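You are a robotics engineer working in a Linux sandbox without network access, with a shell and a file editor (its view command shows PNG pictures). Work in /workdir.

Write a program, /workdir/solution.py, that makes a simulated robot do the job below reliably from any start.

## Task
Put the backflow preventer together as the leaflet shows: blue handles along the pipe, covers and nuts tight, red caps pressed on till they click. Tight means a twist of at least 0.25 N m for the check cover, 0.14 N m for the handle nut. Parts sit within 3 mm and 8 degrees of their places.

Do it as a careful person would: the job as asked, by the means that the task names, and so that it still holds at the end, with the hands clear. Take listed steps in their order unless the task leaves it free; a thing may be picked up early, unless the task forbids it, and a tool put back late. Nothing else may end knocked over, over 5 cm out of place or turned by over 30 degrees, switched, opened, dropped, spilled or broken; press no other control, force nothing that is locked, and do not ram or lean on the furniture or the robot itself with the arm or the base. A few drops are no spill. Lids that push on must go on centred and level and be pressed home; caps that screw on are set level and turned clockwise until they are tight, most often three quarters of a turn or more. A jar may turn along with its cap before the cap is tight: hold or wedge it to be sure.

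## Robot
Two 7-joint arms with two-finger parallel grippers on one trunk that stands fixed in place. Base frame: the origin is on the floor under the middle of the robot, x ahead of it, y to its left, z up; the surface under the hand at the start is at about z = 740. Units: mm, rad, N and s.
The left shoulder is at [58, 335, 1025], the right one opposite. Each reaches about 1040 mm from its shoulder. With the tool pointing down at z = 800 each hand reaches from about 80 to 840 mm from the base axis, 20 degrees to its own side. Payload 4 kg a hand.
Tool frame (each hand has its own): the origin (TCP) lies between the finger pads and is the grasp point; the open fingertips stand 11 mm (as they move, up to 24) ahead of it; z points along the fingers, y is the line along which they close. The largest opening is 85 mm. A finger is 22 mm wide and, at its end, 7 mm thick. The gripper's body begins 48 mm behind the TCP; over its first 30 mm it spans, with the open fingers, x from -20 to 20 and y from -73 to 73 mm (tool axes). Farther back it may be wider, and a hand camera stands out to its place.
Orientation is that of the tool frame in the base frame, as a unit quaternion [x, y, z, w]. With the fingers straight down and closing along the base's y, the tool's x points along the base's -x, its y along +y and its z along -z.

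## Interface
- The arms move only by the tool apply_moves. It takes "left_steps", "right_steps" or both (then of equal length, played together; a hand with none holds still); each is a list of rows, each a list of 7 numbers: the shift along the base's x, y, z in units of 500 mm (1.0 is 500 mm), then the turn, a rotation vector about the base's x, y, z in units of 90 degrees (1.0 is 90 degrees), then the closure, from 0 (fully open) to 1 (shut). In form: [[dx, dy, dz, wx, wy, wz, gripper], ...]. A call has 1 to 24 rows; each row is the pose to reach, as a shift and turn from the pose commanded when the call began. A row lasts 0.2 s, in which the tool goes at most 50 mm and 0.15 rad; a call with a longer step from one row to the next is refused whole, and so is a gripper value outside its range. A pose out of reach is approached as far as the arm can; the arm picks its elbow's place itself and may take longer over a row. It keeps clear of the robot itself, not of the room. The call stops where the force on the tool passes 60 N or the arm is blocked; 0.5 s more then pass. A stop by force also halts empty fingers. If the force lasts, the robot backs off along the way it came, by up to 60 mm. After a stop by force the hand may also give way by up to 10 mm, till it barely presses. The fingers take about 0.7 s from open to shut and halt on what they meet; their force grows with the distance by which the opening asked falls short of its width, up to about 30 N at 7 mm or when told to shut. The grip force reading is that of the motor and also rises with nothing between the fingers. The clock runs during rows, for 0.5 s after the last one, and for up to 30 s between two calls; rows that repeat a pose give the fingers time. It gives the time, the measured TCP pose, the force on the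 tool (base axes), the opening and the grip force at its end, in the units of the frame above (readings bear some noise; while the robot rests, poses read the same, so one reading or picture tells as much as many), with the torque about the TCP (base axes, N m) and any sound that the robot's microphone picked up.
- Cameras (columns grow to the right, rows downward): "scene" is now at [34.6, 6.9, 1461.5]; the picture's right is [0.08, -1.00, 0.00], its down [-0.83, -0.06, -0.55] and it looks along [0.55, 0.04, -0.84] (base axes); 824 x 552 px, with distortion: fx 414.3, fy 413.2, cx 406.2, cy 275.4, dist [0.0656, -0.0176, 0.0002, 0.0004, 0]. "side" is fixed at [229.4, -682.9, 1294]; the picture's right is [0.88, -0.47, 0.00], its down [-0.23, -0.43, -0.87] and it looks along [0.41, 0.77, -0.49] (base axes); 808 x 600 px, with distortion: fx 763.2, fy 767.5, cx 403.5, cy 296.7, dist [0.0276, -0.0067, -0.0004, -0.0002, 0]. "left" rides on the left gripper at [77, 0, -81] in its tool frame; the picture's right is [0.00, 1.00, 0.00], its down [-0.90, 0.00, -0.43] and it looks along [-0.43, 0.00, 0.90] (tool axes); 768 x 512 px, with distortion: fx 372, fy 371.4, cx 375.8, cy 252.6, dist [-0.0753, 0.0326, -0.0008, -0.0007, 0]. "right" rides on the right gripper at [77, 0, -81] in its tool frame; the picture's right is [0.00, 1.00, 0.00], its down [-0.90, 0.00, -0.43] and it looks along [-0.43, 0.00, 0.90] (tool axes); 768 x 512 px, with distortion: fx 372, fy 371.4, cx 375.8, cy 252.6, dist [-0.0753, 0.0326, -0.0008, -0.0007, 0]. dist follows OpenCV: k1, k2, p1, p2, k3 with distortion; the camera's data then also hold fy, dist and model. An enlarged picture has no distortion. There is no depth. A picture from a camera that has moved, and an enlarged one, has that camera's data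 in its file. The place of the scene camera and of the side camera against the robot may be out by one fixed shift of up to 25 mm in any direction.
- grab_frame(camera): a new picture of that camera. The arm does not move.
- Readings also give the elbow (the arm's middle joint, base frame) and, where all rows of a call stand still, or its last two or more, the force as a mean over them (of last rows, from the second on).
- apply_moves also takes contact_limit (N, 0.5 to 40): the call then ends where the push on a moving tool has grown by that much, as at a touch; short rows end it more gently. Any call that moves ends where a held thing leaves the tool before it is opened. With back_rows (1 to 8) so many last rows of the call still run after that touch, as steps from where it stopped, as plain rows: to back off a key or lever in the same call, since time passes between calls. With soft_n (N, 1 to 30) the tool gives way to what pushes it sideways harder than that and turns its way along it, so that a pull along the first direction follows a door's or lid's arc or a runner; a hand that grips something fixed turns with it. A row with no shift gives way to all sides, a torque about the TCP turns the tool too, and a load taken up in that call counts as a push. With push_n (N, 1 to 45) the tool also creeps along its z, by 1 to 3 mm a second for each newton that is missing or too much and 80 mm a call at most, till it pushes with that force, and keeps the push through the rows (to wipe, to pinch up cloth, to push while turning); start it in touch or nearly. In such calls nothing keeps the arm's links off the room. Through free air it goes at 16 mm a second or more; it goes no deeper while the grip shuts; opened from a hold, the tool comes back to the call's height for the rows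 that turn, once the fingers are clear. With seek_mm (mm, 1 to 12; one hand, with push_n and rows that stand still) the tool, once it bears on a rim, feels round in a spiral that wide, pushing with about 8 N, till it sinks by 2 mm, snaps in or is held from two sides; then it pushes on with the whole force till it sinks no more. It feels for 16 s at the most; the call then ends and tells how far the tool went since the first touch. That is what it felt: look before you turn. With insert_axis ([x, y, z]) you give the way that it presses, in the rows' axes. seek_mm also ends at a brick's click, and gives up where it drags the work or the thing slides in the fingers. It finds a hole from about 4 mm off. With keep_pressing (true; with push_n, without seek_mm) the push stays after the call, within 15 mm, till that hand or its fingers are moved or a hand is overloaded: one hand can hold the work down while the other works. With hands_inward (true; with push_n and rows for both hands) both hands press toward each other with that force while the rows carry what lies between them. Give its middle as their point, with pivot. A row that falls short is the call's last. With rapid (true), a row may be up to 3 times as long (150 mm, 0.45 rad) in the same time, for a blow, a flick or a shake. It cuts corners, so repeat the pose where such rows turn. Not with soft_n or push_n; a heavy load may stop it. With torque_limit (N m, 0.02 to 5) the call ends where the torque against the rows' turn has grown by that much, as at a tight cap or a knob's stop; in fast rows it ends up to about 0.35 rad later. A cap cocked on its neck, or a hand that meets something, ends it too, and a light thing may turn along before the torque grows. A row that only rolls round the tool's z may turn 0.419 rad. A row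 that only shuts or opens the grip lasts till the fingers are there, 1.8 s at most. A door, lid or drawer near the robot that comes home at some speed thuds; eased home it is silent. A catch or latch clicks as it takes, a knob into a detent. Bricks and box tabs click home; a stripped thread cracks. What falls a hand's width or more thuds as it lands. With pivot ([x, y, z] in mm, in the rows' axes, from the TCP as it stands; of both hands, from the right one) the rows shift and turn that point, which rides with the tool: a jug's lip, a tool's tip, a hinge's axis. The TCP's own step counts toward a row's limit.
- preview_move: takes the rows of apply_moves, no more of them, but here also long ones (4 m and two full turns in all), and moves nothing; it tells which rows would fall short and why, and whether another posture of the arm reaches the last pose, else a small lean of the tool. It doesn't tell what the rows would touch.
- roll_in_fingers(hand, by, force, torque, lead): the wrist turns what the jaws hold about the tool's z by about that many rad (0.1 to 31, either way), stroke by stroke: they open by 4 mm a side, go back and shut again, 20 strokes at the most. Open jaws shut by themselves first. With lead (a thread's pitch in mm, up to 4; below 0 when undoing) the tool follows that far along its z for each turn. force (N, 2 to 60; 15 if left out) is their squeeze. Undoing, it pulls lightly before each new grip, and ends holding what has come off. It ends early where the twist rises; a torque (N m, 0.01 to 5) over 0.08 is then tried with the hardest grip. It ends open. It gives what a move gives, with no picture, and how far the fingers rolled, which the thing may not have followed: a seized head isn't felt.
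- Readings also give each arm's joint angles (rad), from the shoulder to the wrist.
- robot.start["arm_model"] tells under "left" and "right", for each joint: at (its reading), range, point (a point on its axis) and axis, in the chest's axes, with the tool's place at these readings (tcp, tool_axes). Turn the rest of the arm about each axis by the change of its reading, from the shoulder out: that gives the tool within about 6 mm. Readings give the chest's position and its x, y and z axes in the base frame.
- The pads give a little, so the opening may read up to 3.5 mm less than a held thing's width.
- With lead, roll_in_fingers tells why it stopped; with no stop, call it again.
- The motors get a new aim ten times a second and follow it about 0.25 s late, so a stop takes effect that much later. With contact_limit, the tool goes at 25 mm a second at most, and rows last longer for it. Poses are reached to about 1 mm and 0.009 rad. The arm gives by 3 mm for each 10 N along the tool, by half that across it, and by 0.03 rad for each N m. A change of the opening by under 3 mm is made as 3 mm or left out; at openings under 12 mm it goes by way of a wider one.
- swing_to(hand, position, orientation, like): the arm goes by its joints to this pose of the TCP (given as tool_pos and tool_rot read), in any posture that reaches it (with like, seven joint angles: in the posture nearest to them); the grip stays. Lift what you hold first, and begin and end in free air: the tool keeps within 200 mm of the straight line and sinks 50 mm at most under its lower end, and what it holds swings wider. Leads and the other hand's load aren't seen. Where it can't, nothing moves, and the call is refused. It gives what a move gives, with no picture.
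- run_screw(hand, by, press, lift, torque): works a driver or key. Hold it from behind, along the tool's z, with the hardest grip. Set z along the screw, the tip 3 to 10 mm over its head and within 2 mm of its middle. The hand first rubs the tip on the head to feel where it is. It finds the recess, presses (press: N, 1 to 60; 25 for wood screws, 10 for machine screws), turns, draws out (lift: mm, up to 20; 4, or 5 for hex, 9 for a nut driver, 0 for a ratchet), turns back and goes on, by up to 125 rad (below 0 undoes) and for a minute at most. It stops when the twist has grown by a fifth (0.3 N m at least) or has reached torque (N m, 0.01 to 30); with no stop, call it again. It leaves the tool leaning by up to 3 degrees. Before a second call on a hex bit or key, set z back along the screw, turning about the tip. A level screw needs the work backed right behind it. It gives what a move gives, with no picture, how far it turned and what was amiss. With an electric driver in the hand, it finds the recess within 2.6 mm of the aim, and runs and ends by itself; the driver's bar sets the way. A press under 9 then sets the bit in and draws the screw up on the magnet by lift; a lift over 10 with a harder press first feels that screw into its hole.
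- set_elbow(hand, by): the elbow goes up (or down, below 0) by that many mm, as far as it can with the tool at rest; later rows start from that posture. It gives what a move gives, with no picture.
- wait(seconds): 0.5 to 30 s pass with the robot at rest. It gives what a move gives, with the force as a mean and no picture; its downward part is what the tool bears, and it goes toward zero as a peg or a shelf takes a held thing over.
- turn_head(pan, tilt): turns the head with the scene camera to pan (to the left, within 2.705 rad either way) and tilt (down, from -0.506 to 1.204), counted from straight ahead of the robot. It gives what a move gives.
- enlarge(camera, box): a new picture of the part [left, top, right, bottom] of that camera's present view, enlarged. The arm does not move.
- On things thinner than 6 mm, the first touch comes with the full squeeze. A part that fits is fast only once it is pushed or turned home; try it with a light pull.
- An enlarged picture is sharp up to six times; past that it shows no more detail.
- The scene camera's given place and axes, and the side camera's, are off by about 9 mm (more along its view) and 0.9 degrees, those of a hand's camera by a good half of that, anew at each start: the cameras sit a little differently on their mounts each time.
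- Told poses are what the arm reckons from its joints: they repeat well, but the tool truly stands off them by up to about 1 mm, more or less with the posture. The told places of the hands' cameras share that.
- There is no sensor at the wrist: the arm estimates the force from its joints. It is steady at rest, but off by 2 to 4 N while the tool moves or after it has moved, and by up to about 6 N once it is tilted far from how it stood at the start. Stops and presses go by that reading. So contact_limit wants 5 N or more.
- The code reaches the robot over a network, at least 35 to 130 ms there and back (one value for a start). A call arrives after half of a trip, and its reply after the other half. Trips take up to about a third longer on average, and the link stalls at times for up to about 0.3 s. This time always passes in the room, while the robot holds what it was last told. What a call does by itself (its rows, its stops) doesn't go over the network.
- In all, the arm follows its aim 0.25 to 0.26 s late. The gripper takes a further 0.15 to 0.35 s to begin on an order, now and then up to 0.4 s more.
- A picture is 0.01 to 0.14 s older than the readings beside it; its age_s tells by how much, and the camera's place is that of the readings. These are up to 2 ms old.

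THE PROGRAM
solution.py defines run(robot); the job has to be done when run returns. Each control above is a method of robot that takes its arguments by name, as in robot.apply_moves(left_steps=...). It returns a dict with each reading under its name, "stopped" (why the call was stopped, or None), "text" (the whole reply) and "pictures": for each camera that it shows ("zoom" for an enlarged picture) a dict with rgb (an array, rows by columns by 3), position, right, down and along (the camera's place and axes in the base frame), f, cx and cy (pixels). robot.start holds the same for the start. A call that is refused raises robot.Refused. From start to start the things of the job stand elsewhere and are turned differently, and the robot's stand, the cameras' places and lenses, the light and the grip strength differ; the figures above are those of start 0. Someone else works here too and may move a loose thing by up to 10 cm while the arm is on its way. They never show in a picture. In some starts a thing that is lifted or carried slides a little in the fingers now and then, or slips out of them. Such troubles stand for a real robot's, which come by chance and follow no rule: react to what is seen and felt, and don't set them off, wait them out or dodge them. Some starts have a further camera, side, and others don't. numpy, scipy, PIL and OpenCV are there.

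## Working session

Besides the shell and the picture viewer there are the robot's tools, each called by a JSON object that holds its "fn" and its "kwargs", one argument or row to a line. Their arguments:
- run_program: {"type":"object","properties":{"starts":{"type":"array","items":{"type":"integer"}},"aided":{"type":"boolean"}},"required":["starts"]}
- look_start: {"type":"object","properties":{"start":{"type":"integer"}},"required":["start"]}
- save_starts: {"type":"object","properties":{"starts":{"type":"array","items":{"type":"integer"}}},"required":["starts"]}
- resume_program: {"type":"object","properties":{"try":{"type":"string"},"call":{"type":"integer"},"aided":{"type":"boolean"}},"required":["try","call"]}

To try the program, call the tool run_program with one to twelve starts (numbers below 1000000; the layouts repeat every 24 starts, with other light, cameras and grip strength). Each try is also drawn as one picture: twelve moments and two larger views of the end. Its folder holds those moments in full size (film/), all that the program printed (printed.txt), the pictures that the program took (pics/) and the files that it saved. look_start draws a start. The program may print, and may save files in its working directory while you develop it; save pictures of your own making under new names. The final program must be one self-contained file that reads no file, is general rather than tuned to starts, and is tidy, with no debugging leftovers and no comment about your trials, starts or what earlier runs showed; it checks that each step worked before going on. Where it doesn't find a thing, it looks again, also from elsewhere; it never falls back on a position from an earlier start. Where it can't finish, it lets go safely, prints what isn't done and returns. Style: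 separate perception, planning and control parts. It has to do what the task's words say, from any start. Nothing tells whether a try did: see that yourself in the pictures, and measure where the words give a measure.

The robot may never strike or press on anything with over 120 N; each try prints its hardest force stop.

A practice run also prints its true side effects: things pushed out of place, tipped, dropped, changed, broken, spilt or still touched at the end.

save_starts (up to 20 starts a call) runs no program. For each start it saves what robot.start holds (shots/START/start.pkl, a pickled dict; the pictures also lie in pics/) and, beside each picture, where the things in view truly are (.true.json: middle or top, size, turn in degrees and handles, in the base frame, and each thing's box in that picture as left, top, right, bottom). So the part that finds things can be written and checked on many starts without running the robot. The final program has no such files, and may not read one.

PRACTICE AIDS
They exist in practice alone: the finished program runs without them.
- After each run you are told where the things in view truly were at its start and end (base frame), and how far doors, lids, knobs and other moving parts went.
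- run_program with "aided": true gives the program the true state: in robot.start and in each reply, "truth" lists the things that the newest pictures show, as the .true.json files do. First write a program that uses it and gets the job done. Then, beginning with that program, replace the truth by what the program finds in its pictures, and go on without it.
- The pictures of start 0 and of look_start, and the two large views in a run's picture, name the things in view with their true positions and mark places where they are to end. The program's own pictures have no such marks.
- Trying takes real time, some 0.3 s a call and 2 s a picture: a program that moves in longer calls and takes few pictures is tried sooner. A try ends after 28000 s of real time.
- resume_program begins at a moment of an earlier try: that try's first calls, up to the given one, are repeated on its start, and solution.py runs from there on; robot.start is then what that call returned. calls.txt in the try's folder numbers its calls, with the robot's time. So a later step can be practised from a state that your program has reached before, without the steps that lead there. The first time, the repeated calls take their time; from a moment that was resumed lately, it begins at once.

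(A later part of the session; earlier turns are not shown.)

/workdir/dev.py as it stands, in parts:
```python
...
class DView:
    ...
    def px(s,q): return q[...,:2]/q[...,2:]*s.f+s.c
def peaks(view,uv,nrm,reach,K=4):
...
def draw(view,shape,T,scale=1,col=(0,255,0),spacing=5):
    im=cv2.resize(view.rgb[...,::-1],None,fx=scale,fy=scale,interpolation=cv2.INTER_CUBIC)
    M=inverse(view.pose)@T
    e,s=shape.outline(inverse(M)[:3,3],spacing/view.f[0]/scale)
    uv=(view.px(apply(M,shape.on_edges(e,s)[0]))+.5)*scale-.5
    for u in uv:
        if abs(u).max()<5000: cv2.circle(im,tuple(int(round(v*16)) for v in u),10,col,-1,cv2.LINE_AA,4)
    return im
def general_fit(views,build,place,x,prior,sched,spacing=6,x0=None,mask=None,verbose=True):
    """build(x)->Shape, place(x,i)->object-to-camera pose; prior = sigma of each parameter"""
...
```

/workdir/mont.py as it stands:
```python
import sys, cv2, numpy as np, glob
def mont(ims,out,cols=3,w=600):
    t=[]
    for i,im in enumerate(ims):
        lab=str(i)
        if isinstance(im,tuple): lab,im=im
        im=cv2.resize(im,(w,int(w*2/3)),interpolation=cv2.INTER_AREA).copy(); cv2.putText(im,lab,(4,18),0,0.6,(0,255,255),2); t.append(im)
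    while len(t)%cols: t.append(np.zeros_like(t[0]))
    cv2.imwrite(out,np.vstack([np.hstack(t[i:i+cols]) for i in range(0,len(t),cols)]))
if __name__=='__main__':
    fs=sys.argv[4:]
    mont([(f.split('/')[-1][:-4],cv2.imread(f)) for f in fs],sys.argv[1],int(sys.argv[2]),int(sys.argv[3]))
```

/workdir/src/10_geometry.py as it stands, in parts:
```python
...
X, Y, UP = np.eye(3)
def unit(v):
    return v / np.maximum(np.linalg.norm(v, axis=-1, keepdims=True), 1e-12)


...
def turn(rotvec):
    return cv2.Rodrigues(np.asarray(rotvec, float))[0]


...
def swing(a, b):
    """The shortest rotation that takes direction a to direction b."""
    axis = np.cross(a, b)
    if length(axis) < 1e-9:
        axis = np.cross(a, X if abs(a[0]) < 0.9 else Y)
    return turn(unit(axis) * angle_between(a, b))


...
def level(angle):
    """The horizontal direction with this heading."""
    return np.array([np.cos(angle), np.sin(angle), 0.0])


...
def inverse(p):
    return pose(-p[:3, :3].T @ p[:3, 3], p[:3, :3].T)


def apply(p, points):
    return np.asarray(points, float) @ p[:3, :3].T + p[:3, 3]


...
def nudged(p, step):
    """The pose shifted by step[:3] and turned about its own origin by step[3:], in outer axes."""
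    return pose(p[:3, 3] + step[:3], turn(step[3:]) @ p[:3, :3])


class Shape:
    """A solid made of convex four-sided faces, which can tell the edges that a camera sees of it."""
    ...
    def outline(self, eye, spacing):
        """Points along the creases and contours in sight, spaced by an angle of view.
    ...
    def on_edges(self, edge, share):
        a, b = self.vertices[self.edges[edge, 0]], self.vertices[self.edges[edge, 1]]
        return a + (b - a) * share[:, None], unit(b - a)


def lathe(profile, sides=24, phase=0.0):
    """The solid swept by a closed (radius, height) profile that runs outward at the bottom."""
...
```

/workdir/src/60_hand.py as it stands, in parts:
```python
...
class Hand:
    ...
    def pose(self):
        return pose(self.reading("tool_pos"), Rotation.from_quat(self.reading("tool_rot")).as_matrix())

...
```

View /workdir/start0/pics/000_scene.png

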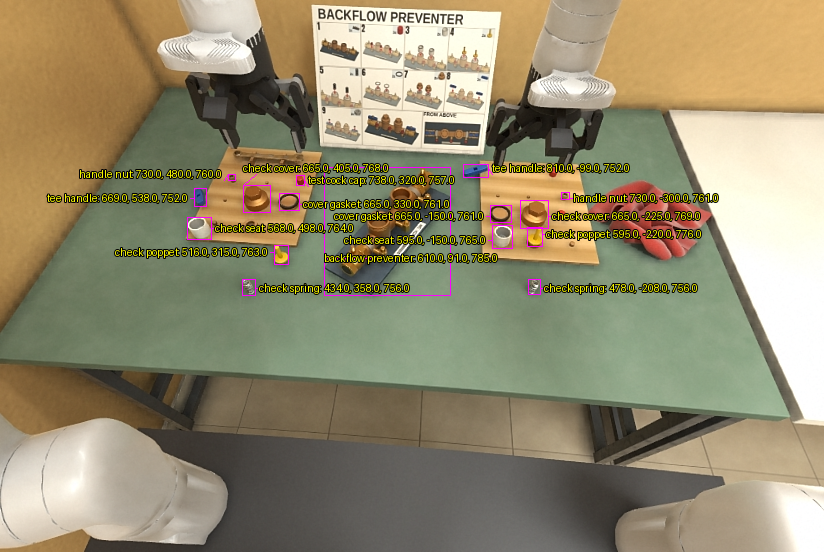

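```bash
cd /workdir && python3 -c "
import json
d=json.load(open('shots/0/pics/000_scene.true.json')) if __import__('os').path.exists('shots/0/pics/000_scene.true.json') else None
import glob
print(glob.glob('shots/0/**',recursive=True))
print(json.dumps(d)[:3000])
"; ls runs/008_start0 runs/008_start0/pics; cat runs/008_start0/say.txt | cut -c1-250
```

```text
['shots/0/', 'shots/0/start.pkl', 'shots/0/pics', 'shots/0/pics/000_scene.png', 'shots/0/pics/000_left.json', 'shots/0/pics/000_left.png', 'shots/0/pics/000_side.true.json', 'shots/0/pics/000_scene.json', 'shots/0/pics/000_scene.true.json', 'shots/0/pics/000_right.true.json', 'shots/0/pics/000_right.png', 'shots/0/pics/000_left.true.json', 'shots/0/pics/000_side.json', 'shots/0/pics/000_right.json', 'shots/0/pics/000_side.png']
{"time_s": 0.0, "things": [{"name": "backflow preventer", "centre": [610.0, 91.0, 785.0], "size": [320.0, 120.0, 89.0], "yaw": -29.0, "tilt": 0, "foot_top_z": [740.0, 829.0], "box": [324, 167, 450, 295]}, {"name": "check seat", "centre": [568.0, 498.0, 764.0], "size": [36.0, 36.0, 31.0], "yaw": 109.0, "tilt": 0, "foot_top_z": [749.0, 780.0], "box": [187, 217, 211, 239]}, {"name": "check poppet", "centre": [516.0, 315.0, 763.0], "size": [29.0, 29.0, 46.0], "yaw": 71.0, "tilt": 0, "foot_top_z": [740.0, 786.0], "box": [274, 245, 288, 264]}, {"name": "check spring", "centre": [434.0, 358.0, 756.0], "size": [16.0, 15.0, 33.0], "yaw": 89.0, "tilt": 0, "foot_top_z": [740.0, 773.0], "box": [242, 279, 255, 295]}, {"name": "cover gasket", "centre": [665.0, 330.0, 761.0], "size": [45.0, 45.0, 4.0], "yaw": -90.0, "tilt": 0, "foot_top_z": [759.0, 763.0], "box": [279, 193, 299, 210]}, {"name": "tee handle", "centre": [669.0, 538.0, 752.0], "size": [58.0, 18.0, 11.0], "yaw": -149.0, "tilt": 20, "foot_top_z":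 [739.0, 765.0], "box": [194, 188, 206, 206]}, {"name": "check seat", "centre": [595.0, -150.0, 765.0], "size": [36.0, 36.0, 31.0], "yaw": -90.0, "tilt": 0, "foot_top_z": [749.0, 780.0], "box": [492, 225, 512, 248]}, {"name": "check poppet", "centre": [595.0, -220.0, 776.0], "size": [29.0, 29.0, 46.0], "yaw": -90.0, "tilt": 0, "foot_top_z": [753.0, 799.0], "box": [527, 227, 542, 246]}, {"name": "check spring", "centre": [478.0, -208.0, 756.0], "size": [16.0, 15.0, 33.0], "yaw": -13.0, "tilt": 0, "foot_top_z": [740.0, 773.0], "box": [528, 279, 540, 294]}, {"name": "cover gasket", "centre": [665.0, -150.0, 761.0], "size": [45.0, 45.0, 4.0], "yaw": -90.0, "tilt": 0, "foot_top_z": [759.0, 763.0], "box": [490, 205, 511, 222]}, {"name": "tee handle", "centre": [810.0, -99.0, 752.0], "size": [58.0, 18.0, 11.0], "yaw": 104.0, "tilt": 13, "foot_top_z": [740.0, 764.0], "box": [463, 164, 488, 177]}, {"name": "check cover", "centre": [665.0, 405.0, 768.0], "size": [54.0, 54.0, 38.0], "yaw": -90.0, "tilt": 0, "foot_top_z": [749.0, 787.0], "box": [243, 185, 270, 212]}, {"name": "handle nut", "centre": [730.0, 480.0, 760.0], "size": [13.0, 15.0, 6.0], "yaw": -90.0, "tilt": 0, "foot_top_z": [757.0, 763.0], "box": [228, 174, 235, 180]}, {"name": "test cock cap", "centre": [738.0, 320.0, 757.0], "size": [17.0, 17.0, 16.0], "yaw": -106.0, "tilt": 0, "foot_top_z": [749.0, 765.0], "box": [296, 175, 304, 185]}, {"name": "check cover", "centre": [665.0, -225.0, 769.0], "size": [54.0, 54.0, 38.0], "yaw": -90.0, "tilt": 0, "foot_top_z": [749.0, 788.0], "box": [520, 200, 548, 228]}, {"name": "handle nut", "centre": [730.0, -300.0, 761.0], "size": [13.0, 15.0, 6.0], "yaw": -90.0, "tilt": 0, "foot_top_z": [758.0, 764.0], "box": [561, 192, 569, 199]}]}
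runs/008_start0:
calls.txt
film
film.png
log.pkl
pics
printed.txt
say.txt
solution.py

runs/008_start0/pics:
000_left.json
000_left.png
000_right.json
000_right.png
000_scene.json
000_scene.png
000_side.json
000_side.png
003_left.json
003_left.png
005_zoom.json
005_zoom.png
009_left.json
009_left.png
012_zoom.json
012_zoom.png
twist -2.674 -2.9335289522891723 2.48 2.745309217076604
  .1 2.2 apply {'right_steps': 8} [449.1, -350.3, 999.6] F[0.0, 0.7, 2.0] T-0.06 o85.2/0.0 q3,6,7 [-0.7, 1.2, 3.0]
  .2 5.0 apply {'left_steps': 11} [608.8, 90.9, 899.6] F[-0.5, 0.3, -0.5] T0.08 o72.4/0.1 q3,6,7 [-0.4, 1.3, 1.4]
  .5 9.5 apply {'contact_limit': 8, 'left_steps': 19} [608.6, 91.1, 824.8] F[-0.6, -1.1, 2.1] T0.23 o72.4/0.1 q3,6,7 [-0.4, 1.1, 1.4]
  .6 11.6 apply {'left_steps': 2} [609.0, 90.8, 825.2] F[-1.9, -0.4, 1.1] T0.05 o54.3/29.1 q3,6,7 [-0.4, 1.1, 1.4]
  .8 13.7 apply {'left_steps': 7} [609.2, 90.7, 825.4] F[6.6, -4.9, -19.0] T0.05 o54.3/29.9 q3,6,7 [-0.4, 1.1, 1.4]
  .9 15.3 wait {'seconds': 1}
  .11 18.3 apply {'left_steps': 13} [491.1, 65.0, 844.2] F[-2.2, 0.9, -0.2] T-0.04 o0.0/23.6 q3,6,7 [-0.4, 0.9, 1.0] stopped in row 9 (left hand): the held thing left the tool; the commanded pose is now the measured one
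```

```bash
cd /workdir && python3 -c "
import pickle,cv2
from mont import mont
o=[]
for s in (0,4,19,16):
    L=pickle.load(open(f'runs/007_start{s}/log.pkl','rb'))
    for i,l in enumerate(L): o.append((f'{s}:{i} {l[\"tag\"]}',l['pic']['rgb'][...,::-1]))
L=pickle.load(open(f'runs/008_start16/log.pkl','rb'))
for i,l in enumerate(L): o.append((f'8_16:{i} {l[\"tag\"]}',l['pic']['rgb'][...,::-1]))
print(len(o))
mont(o,'tmp/a.png',6,330)
"
```

```text
36
```

View /workdir/tmp/a.png

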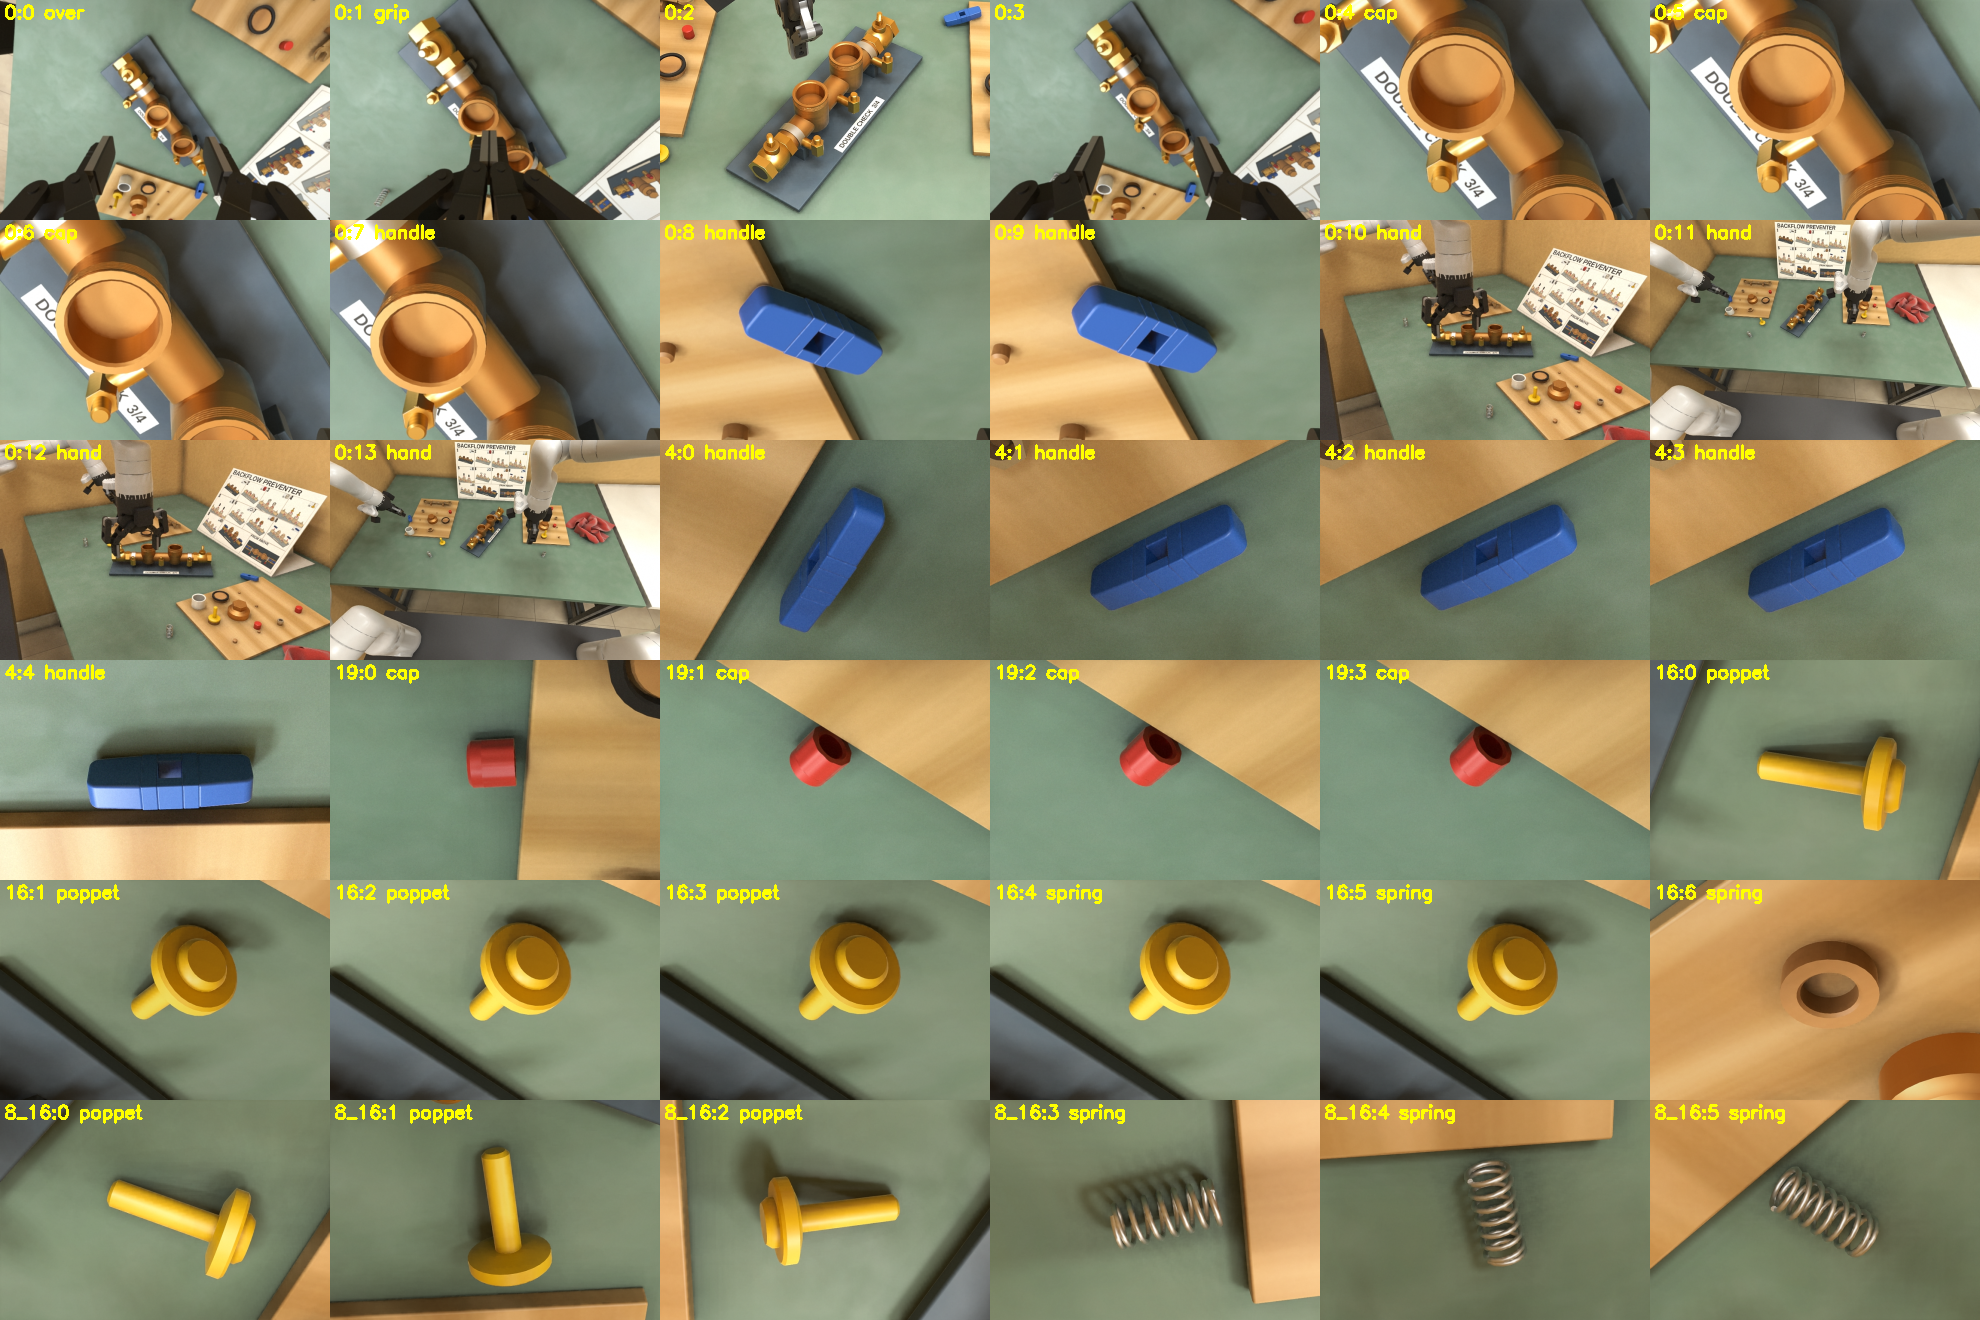

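```bash
cd /workdir && cat > tmp/plan.py <<'EOF'
import json,glob,cv2,numpy as np
col={'check seat':(200,200,200),'check poppet':(0,220,255),'check spring':(255,255,0),'cover gasket':(90,90,90),'tee handle':(255,80,0),'check cover':(30,110,200),'handle nut':(255,0,255),'test cock cap':(0,0,255)}
ims=[]
for s in range(24):
    th={}
    for f in glob.glob(f'shots/{s}/pics/*.true.json'):
        for t in json.load(open(f))['things']: th[(t['name'],tuple(t['centre']))]=t
    im=np.zeros((200,330,3),np.uint8); k=0.28
    P=lambda x,y:(int((700-y)*k),int((900-x)*k))
    for sh in (335,-335): cv2.circle(im,P(60,sh),int(680*k),(60,60,60),1)
    for t in th.values():
        x,y,z=t['centre']
        if t['name'].startswith('back'):
            a=np.radians(t['yaw']);u=np.array([np.cos(a),np.sin(a)]);v=np.array([-u[1],u[0]])
            cv2.polylines(im,[np.array([P(*(np.array([x,y])+i*160*u+j*60*v)) for i,j in((1,1),(1,-1),(-1,-1),(-1,1))])],True,(0,255,0))
            for i in (-86,0,86): cv2.circle(im,P(*(np.array([x,y])+i*u-40*v)),2,(0,0,255),1)
            for i in (-128,-42,42,128): cv2.circle(im,P(*(np.array([x,y])+i*u)),3,(0,255,0),1)
        else: cv2.circle(im,P(x,y),max(2,int(t['size'][0]/2*k)),col[t['name']],-1)
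    cv2.line(im,P(280,700),P(280,-500),(255,255,255)); cv2.putText(im,str(s),(3,15),0,.5,(255,255,255))
    cv2.rectangle(im,(0,0),(329,199),(80,80,80)); ims.append(im)
cv2.imwrite('tmp/a.png',np.vstack([np.hstack(ims[i:i+4]) for i in range(0,24,4)]))
EOF
python3 tmp/plan.py
```

```text
(no output)
```

View /workdir/tmp/a.png

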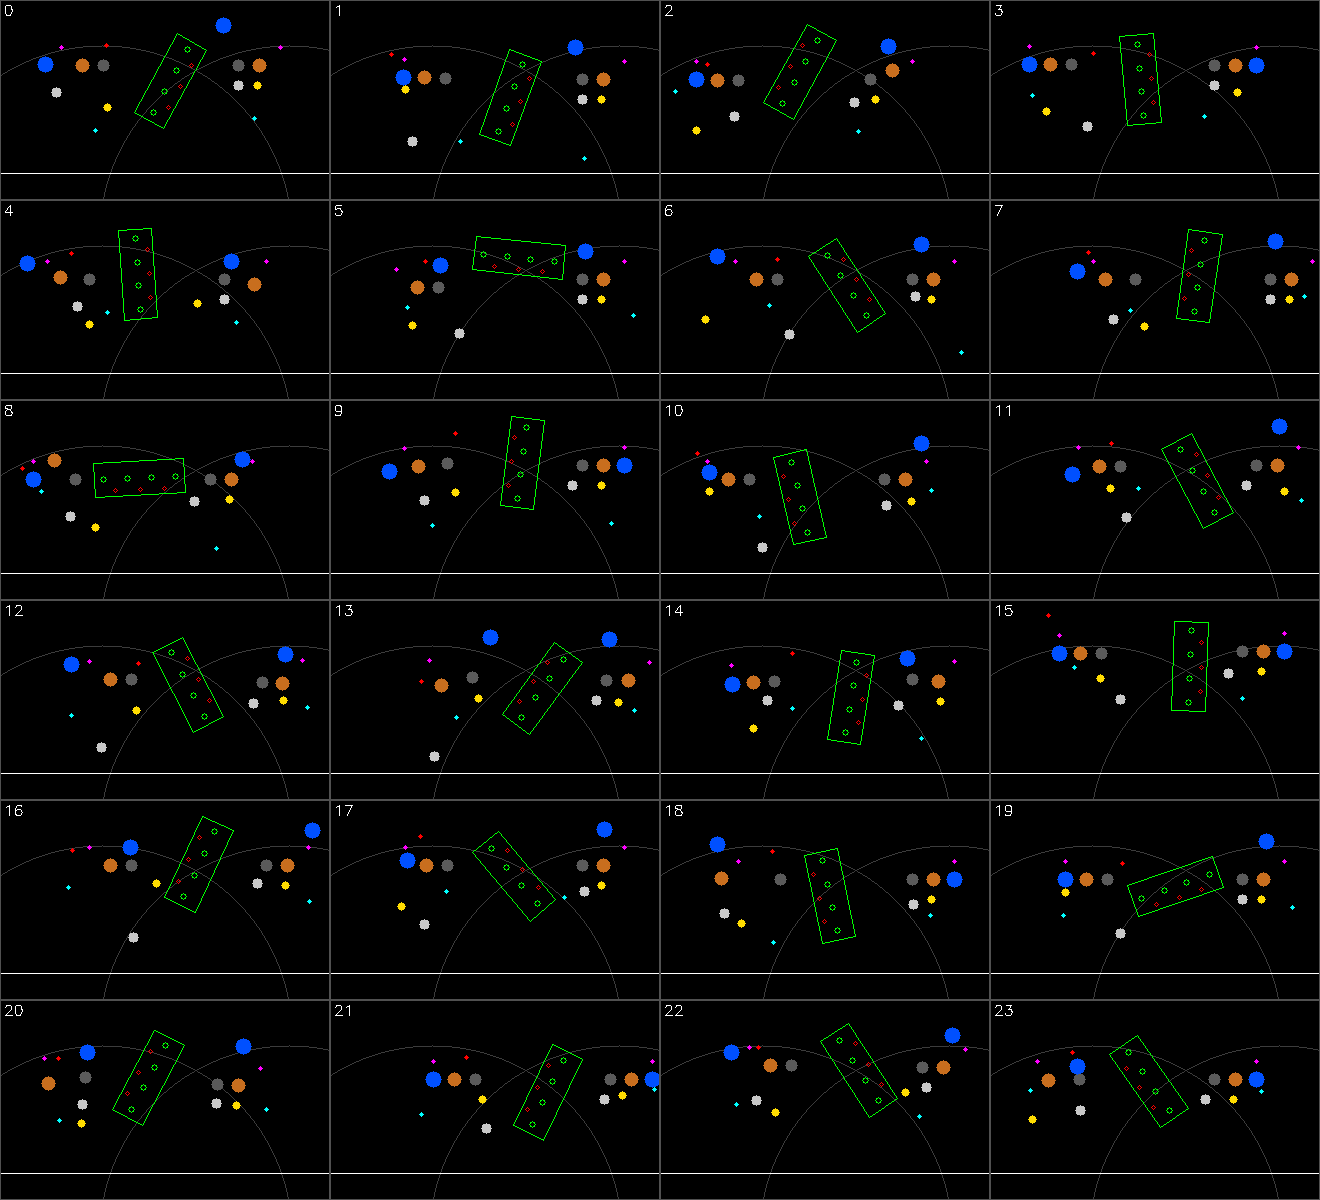

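```bash
cd /workdir && python3 - <<'EOF'
import pickle,cv2,numpy as np,json,glob
from mont import mont
def crop(im,c,r): 
    return cv2.warpAffine(im[...,::-1],np.array([[1,0,-c[0]+1.5*r],[0,1,-c[1]+r]])*(210/r),(630,420),flags=cv2.INTER_CUBIC)
g=lambda f,i:pickle.load(open(f'runs/{f}/log.pkl','rb'))[i]['pic']['rgb']
L5=pickle.load(open('runs/005_start0/log.pkl','rb'))
print([(i,l['tag']) for i,l in enumerate(L5) if i>31])
o=[crop(g('007_start0',8),(350,255),125),crop(g('007_start4',4),(395,280),140),crop(g('007_start4',1),(400,270),140),crop(g('007_start19',0),(378,240),80),crop(g('007_start19',1),(378,228),80),crop(g('008_start16',3),(415,270),110),crop(L5[48]['pic']['rgb'],(384,256),130),crop(L5[49]['pic']['rgb'],(384,256),130),crop(L5[42]['pic']['rgb'],(384,256),200)]
mont(o,'tmp/a.png',3,630)
for s,n in ((0,'tee'),(4,'tee'),(19,'test'),(16,'check pop'),(16,'check spr')):
    print(s,{(tuple(t['centre']),t['yaw'],t['tilt'],tuple(t['size'])) for f in glob.glob(f'shots/{s}/pics/*.true.json') for t in json.load(open(f))['things'] if t['name'].startswith(n)})
EOF
```

```text
[(32, 'seat'), (33, 'seat'), (34, 'seat'), (35, 'poppet'), (36, 'poppet'), (37, 'poppet'), (38, 'spring'), (39, 'spring'), (40, 'spring'), (41, 'gasket'), (42, 'gasket'), (43, 'gasket'), (44, 'cover'), (45, 'cover'), (46, 'cover'), (47, 'nut'), (48, 'nut'), (49, 'nut')]
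0 {((669.0, 538.0, 752.0), -149.0, 20, (58.0, 18.0, 11.0)), ((810.0, -99.0, 752.0), 104.0, 13, (58.0, 18.0, 11.0))}
4 {((674.0, 603.0, 749.0), 1.0, 90, (58.0, 18.0, 11.0)), ((682.0, -128.0, 755.0), 129.0, 0, (58.0, 18.0, 11.0))}
19 {((673.0, 228.0, 749.0), -175.0, 90, (17.0, 17.0, 16.0))}
16 {((603.0, 140.0, 750.0), -18.0, 105, (29.0, 29.0, 46.0)), ((595.0, -320.0, 776.0), -90.0, 0, (29.0, 29.0, 46.0))}
16 {((536.0, -407.0, 756.0), 176.0, 0, (16.0, 15.0, 33.0)), ((587.0, 455.0, 747.0), 7.0, 90, (16.0, 15.0, 33.0))}
```

View /workdir/tmp/a.png

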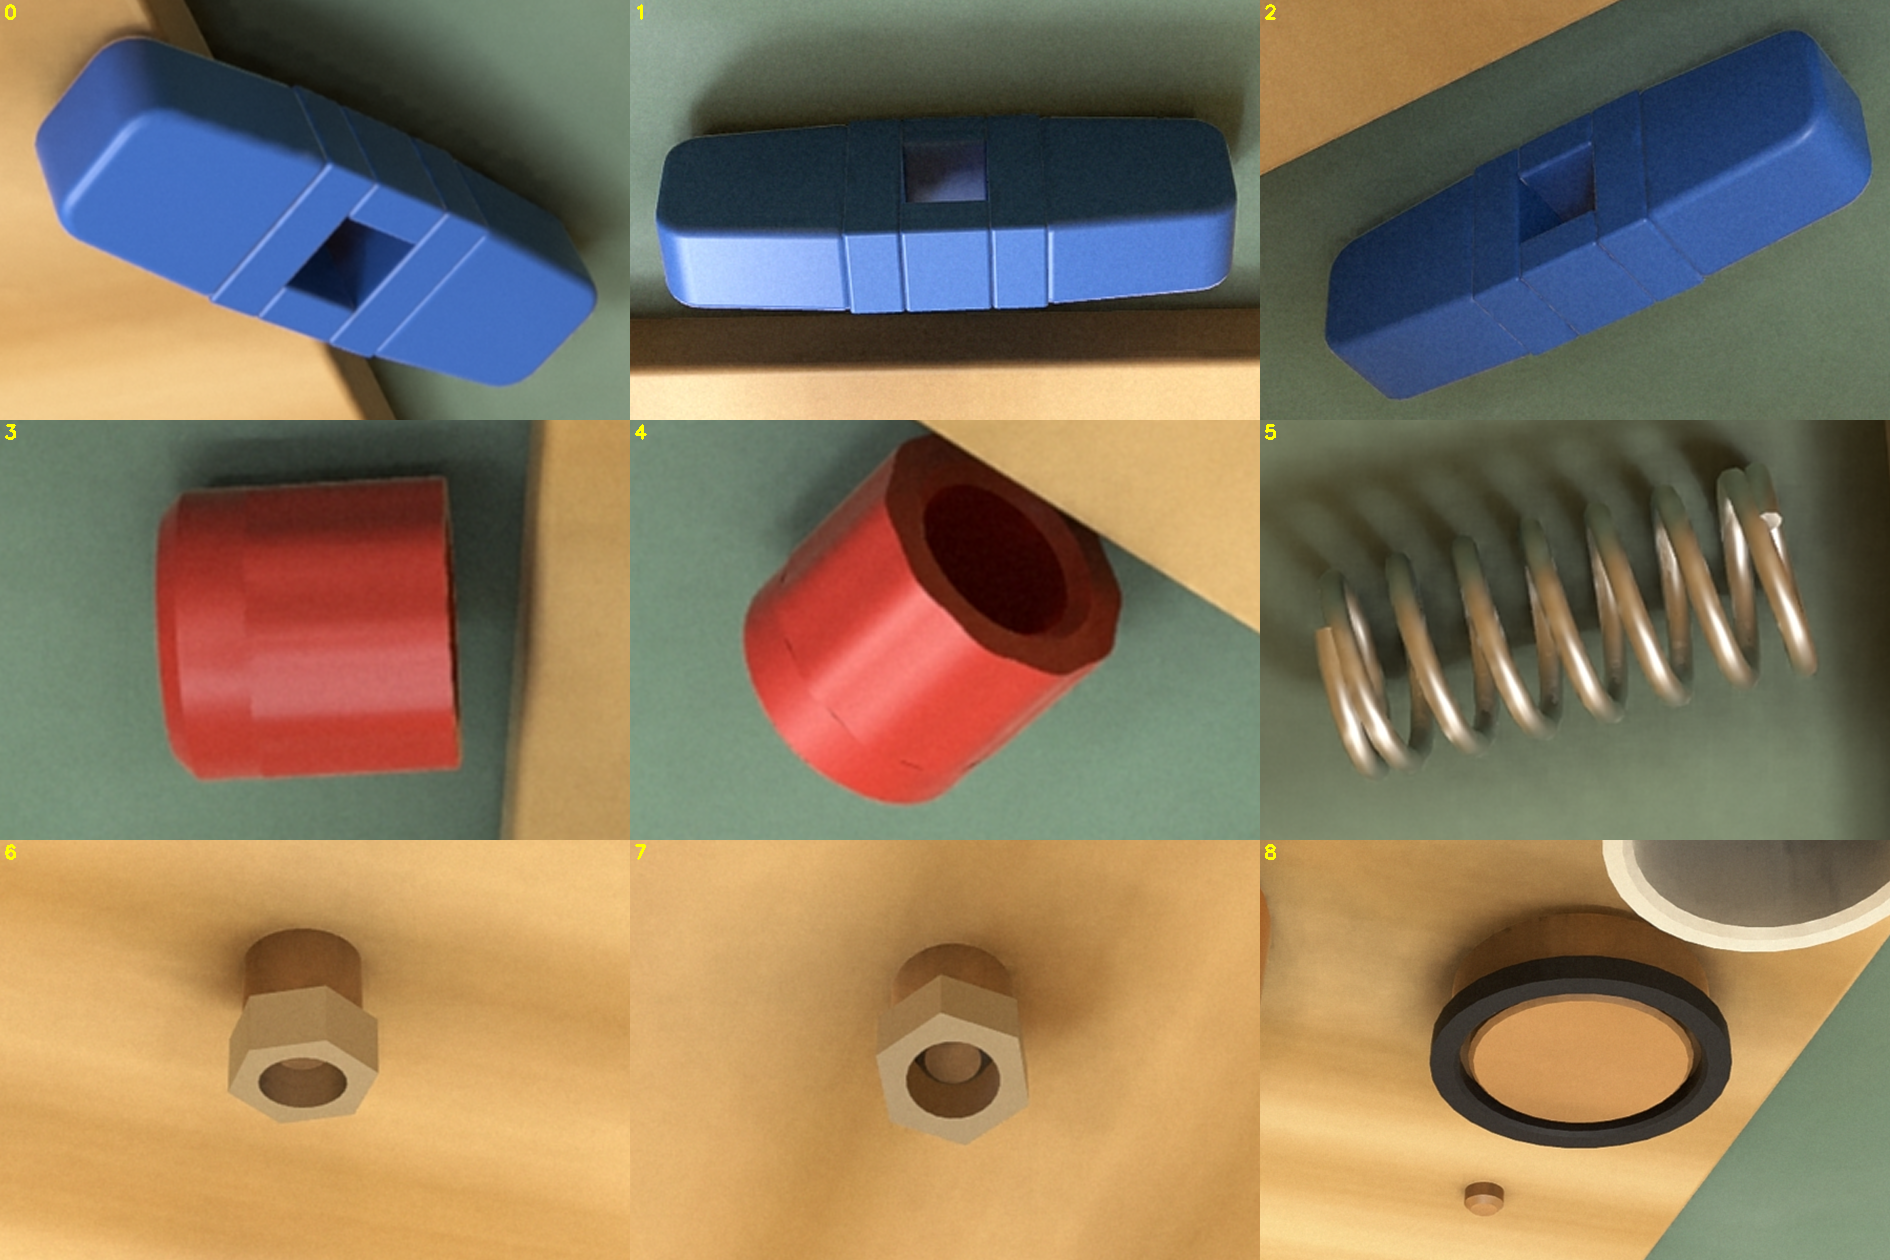

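```bash
cd /workdir && cat > fit2.py <<'EOF'
from dev import *
from functools import lru_cache
def skin(rings,closed=True):
    rings=np.asarray(rings,float); ring=np.arange(rings.size//3).reshape(rings.shape[:2]); up=np.roll(ring,-1,0)
    f=np.stack([ring,np.roll(ring,-1,1),np.roll(up,-1,1),up],-1)
    return Shape(rings.reshape(-1,3),(f if closed else f[:-1]).reshape(-1,4))
def fitp(name,pics,T0s,P,mk,fixed,sched,free=(5,5,5,.1,.1,.1),camsd=.7):
    V=[DView(p) for p in pics]; names=list(P); n=len(P)
    @lru_cache(100)
    def b(vals): return mk(type('p',(),dict(zip(names,vals))))
    build=lambda x:b(tuple(x[:n]))
    cam=lambda x,i:nudged(V[i].pose,np.r_[x[n+6+3*i:n+9+3*i],0,0,0])@nudged(np.eye(4),np.r_[x[-3:],0,0,0])
    best=None
    for T0 in T0s:
        place=lambda x,i:inverse(cam(x,i))@nudged(T0,x[n:n+6])
        x=np.r_[list(P.values()),np.zeros(9+3*len(V))]
        prior=np.r_[np.full(n,.01),free,np.full(3*len(V),camsd),3,3,3]
        x,_=general_fit(V,build,place,x,prior,[(50,12),(30,6),(16,3),(10,2),(6,1.5)],spacing=4,verbose=False,x0=x.copy())
        sc=0
        for i,v in enumerate(V):
            M=place(x,i); sh=build(x); e,s=sh.outline(inverse(M)[:3,3],4/v.f[0]); Pp,Tn=sh.on_edges(e,s); uv=v.px(apply(M,Pp)); t=unit(v.px(apply(M,Pp+Tn*.01))-uv)
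            pos,st=peaks(v,uv,t[:,::-1]*[1,-1],4); sc+=np.mean(np.max(st**2/(st**2+36)*np.exp(-pos**2/4),1))/len(V)
        if best is None or sc>best[0]: best=(sc,T0,x)
    sc,T0,x=best; print('score',sc)
    place=lambda x,i:inverse(cam(x,i))@nudged(T0,x[n:n+6])
    prior[:n]=[.01 if k in fixed else 1. for k in names]
    x0=x.copy(); x0[n:]=0
    x,_=general_fit(V,build,place,x,prior,sched,spacing=4,verbose=False,x0=x0)
    T=nudged(T0,x[n:n+6])
    print(name,{k:round(float(v),2) for k,v in zip(names,x)},T[:3,3],T[:3,2],x[-3:])
    out=[]
    for i,v in enumerate(V):
        v.pose=cam(x,i); im=draw(v,build(x),T,spacing=6)
        c=v.px(apply(inverse(v.pose)@T,build(x).vertices)); lo,hi=c.min(0),c.max(0); m=(lo+hi)/2; r=max((hi-lo)[1],(hi-lo)[0]/1.5)*.58
        out.append((name,cv2.warpAffine(im,np.array([[1,0,-m[0]+1.5*r],[0,1,-m[1]+r]])*(150/r),(450,300),flags=cv2.INTER_CUBIC)))
    return out
S=[(8,2),(6,1.5),(5,1),(4,1)]
g=lambda f,ids:[pickle.load(open(f'runs/{f}/log.pkl','rb'))[i]['pic'] for i in ids]
def at(c,R,h): return pose(np.array(c)-R[:,2]*h/2,R)
def handle(p):
    q=[(p.l,p.e),(p.l-p.c*.3,p.w1-p.c*.3),(p.l-p.c,p.w1),(p.hub,p.w)]
    k=[(p.s,p.s/2),(p.s,p.s),(p.s*2/3,p.s),(p.s/3,p.s)]
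    ring=lambda q,z:[(x,y,z) for x,y in q+[(-x,y) for x,y in q[::-1]]+[(-x,-y) for x,y in q]+[(x,-y) for x,y in q[::-1]]]
    return skin([ring(k,0),ring(q,0),ring(q,p.h),ring(k,p.h)])
HP=dict(l=29,e=3.5,c=3,w1=6.8,hub=10,w=9,s=4.2,h=11)
o=[]
o+=fitp('handle',g('007_start4',[0,1,4]),[at((674,603,749),turn(a*UP)@turn(X*np.pi/2),11) for a in (0,.05,-.05)],HP,handle,['l'],S)
def cap(p): return lathe([(0,p.d),(p.ri,p.d),(p.ri,p.ci),(p.ri+p.ci,0),(p.r,0),(p.r,p.h-p.c),(p.r-p.c2,p.h),(0,p.h)],32)
o+=fitp('cap',g('007_start19',[0,1]),[at((673,228,748.5),swing(UP,level(a)),16) for a in np.arange(12)*np.pi/6],dict(d=11,ri=5,ci=1.2,r=8.5,h=16,c=1.5,c2=1.5),cap,['d','h'],S)
def poppet(p): return lathe([(0,0),(p.b-p.bc,0),(p.b,p.bc2),(p.b,p.z0),(p.r-p.c,p.z0),(p.r,p.z0+p.c),(p.r,p.z1),(p.s,p.z1),(p.s,p.h-p.sc),(p.s-p.sc,p.h),(0,p.h)],48)
o+=fitp('poppet',g('008_start16',[0,1,2]),[at((603,140,750),swing(UP,unit(level(a)-.27*UP)),46) for a in np.arange(16)*np.pi/8],dict(b=8.4,bc=1.5,bc2=1.5,z0=5,r=14.4,c=1,z1=10.5,s=4.45,h=46.4,sc=1.2),poppet,['r'],S)
def spring(p):
    t=np.linspace(0,1,8*14+1)*p.n
    z=np.interp(t,[0,p.t1,p.n-p.t1,p.n],[p.z0,p.z0+p.z1,33-p.z0-p.z1,33-p.z0])
    rad=np.stack([np.cos(2*np.pi*t),np.sin(2*np.pi*t),0*t],1); a=np.arange(14)*2*np.pi/14
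    return skin((rad*p.R+z[:,None]*UP)[:,None]+p.w*(rad[:,None]*np.cos(a)[None,:,None]-UP*np.sin(a)[None,:,None]),False)
if len(sys.argv)>1: o+=fitp('spring',g('008_start16',[3,4,5]),[at((587,455,747.7),swing(UP,level(b))@turn(a*UP),33) for a in np.arange(6)*np.pi/3 for b in eval(sys.argv[1])],dict(n=7.5,t1=.75,z0=.8,z1=1.2,R=6.9,w=.85),spring,[],S)
mont(o,'tmp/a.png',4,450)
EOF
time python3 fit2.py
python3 - <<'EOF'
import pickle,numpy as np
for l in pickle.load(open('/workdir/runs/008_start16/log.pkl','rb'))[3:]: print(l['pic']['right'],l['pic']['down'])
EOF
```

```text
score 0.5313162439776589
handle {'l': 29.01, 'e': 4.69, 'c': 1.74, 'w1': 6.99, 'hub': 8.05, 'w': 8.89, 's': 4.37, 'h': 10.82} [673.7  608.11 751.62] [ 0.03 -1.   -0.01] [-0.74 -3.3  -1.34]
score 0.6834005789855071
cap {'d': 11.0, 'ri': 5.13, 'ci': 0.99, 'r': 8.33, 'h': 16.0, 'c': 1.23, 'c2': 1.63} [672.75 236.09 747.39] [ 0.08 -1.    0.01] [0.63 1.22 0.84]
score 0.5949299281716968
poppet {'b': 7.08, 'bc': 1.98, 'bc2': 0.24, 'z0': 4.27, 'r': 14.4, 'c': 0.96, 'z1': 9.33, 's': 4.53, 'h': 45.12, 'sc': 0.02} [600.92 162.63 765.5 ] [ 0.07 -0.96 -0.26] [-2.17  3.44  9.19]
[-0.1435 -0.9896 -0.    ] [-0.8969  0.1301  0.4228]
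[-0.9973  0.0728 -0.0014] [0.0624 0.8643 0.4991]
[-7.142e-01  6.999e-01 -6.000e-04] [0.5346 0.5462 0.6448]
real	0m3.710s
user	0m5.767s
sys	0m0.113s
```

```bash
cd /workdir && sed -i 's/np.full(3\*len(V),camsd),3,3,3\]/np.full(3*len(V),camsd),1.5,1.5,1.5]/; s/\[(50,12),(30,6),(16,3),(10,2),(6,1.5)\]/[(30,12),(30,6),(20,4),(16,3),(10,2),(6,1.5)]/' fit2.py && sed -i "s/np.arange(16)\*np.pi\/8\],dict(b=8.4/np.radians(np.arange(-125,-90,4))],dict(b=8.4/" fit2.py && time python3 fit2.py "[-1.4,-1.45,1.7,1.75]"
```

```text
score 0.45155697990460475
handle {'l': 29.0, 'e': 3.33, 'c': 1.28, 'w1': 6.79, 'hub': 8.1, 'w': 8.8, 's': 4.53, 'h': 11.09} [675.79 612.85 751.08] [ 0.02 -1.    0.  ] [1.02 0.01 0.62]
score 0.6840796638194445
cap {'d': 11.0, 'ri': 5.14, 'ci': 0.99, 'r': 8.34, 'h': 16.0, 'c': 1.2, 'c2': 1.35} [672.3  236.04 746.85] [ 0.08 -1.    0.01] [0.38 0.57 0.45]
score 0.45216206176245666
poppet {'b': 7.04, 'bc': 1.5, 'bc2': 1.89, 'z0': 5.92, 'r': 14.41, 'c': 0.91, 'z1': 11.01, 's': 4.6, 'h': 44.42, 'sc': 1.24} [600.33 161.93 767.47] [ 0.07 -0.96 -0.26] [-0.58  4.85  5.2 ]
score 0.40275103369995524
spring {'n': 7.51, 't1': 0.97, 'z0': 0.57, 'z1': 2.2, 'R': 6.1, 'w': 0.62} [584.04 471.46 751.69] [ 0.11 -0.94 -0.33] [-0.87  0.43  0.38]
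real	0m8.966s
user	0m15.317s
sys	0m0.092s
```

View /workdir/tmp/a.png

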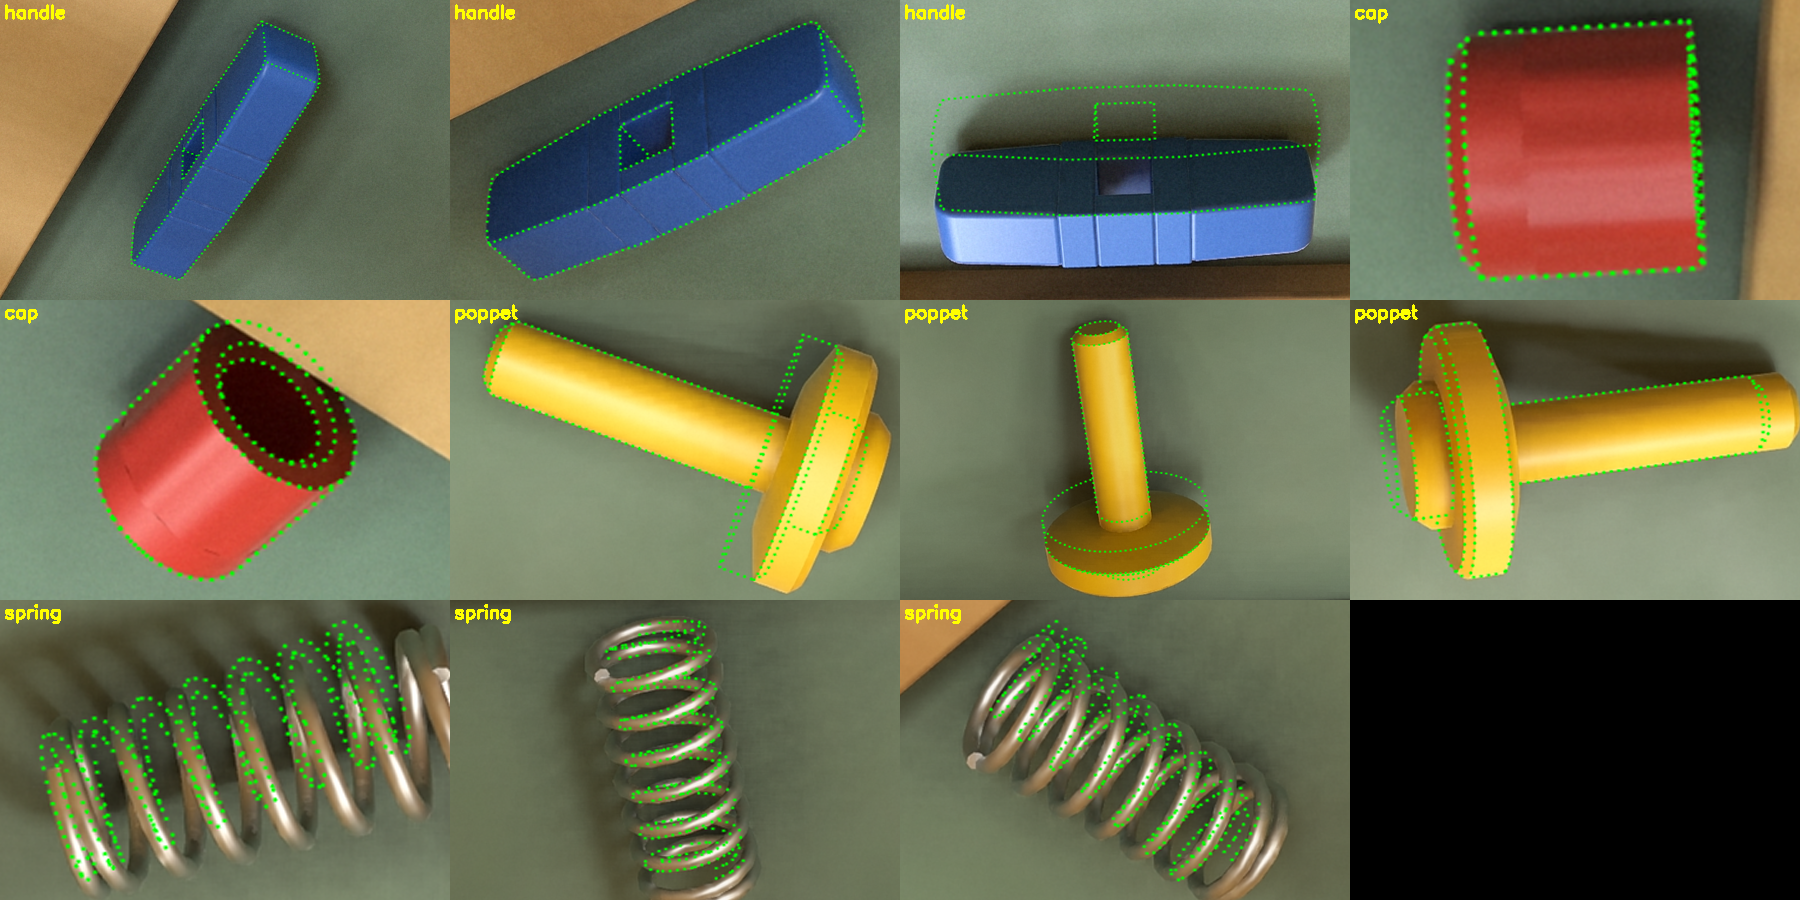

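```bash
cd /workdir && cat tmp/body.json && python3 - <<'EOF'
import pickle,cv2,numpy as np,glob
from mont import mont
o=[];seen=set()
for f in sorted(glob.glob('runs/*/log.pkl')):
    for i,l in enumerate(pickle.load(open(f,'rb'))):
        if l['cam'] in('left','right') and l['box'] is None:
            op=round(l['state'][l['cam']+'_opening'])
            if op not in seen: seen.add(op); o.append((f'{f[5:15]} {i} {op}',l['pic']['rgb'][...,::-1])); print(f,i,op)
mont(o,'tmp/a.png',3,640)
EOF
```

```text
{"pl": 159.65677726514522, "pw": 59.38619528799509, "pt": 9.990981402540221, "cu": 42.000214698484065, "ct": 83.1270916153812, "cr": 23.028056818584314, "cb": 18.353867887984677, "cc": 1.1834374096048794, "cf": 61.14648924715222, "su": 128.00018244878015, "st": 89.04936840465545, "sr": 4.015809996560757, "sch": 1.052647530432576, "sq": 7.833764782094928, "sqt": 72.17149676854933, "bt": 67.76819336254418, "br": 9.877008609377711, "pz": 42.1339907878246, "pr": 15.99970896637803, "hx": 32.97225235300794, "h0": 100.25049367437121, "h1": 112.67282372992993, "h2": 143.25490404451952, "h3": 155.66727039291706, "vr": 18.947619298354144, "ku": 86.00016860673864, "kv": -39.95272044745411, "kt": 66.06495144457924, "kr": 4.818811799346788, "kc": 1.0029211327539258, "kh": 14.768330764875877, "kht": 55.973672167658066, "khb": 35.31538631802979, "b0": 81.95563081559479, "b1": 94.0391895980138, "bR": 18.559793502477767, "lu": 55.05761195453437, "lv0": -56.89866674365929, "lv1": -42.76542376657323, "stub": 5.903791648978379, "oc": 0.0026640530166408007, "cc2": 1.253249107927013, "stubz": 42.165990521859136}runs/005_start0/log.pkl 0 85
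runs/006_start0/log.pkl 1 59
runs/006_start0/log.pkl 2 42
runs/006_start0/log.pkl 3 29
runs/006_start0/log.pkl 4 17
runs/006_start0/log.pkl 5 5
runs/007_start0/log.pkl 0 72
runs/007_start0/log.pkl 1 0
runs/007_start0/log.pkl 3 73
runs/008_start0/log.pkl 2 54
```

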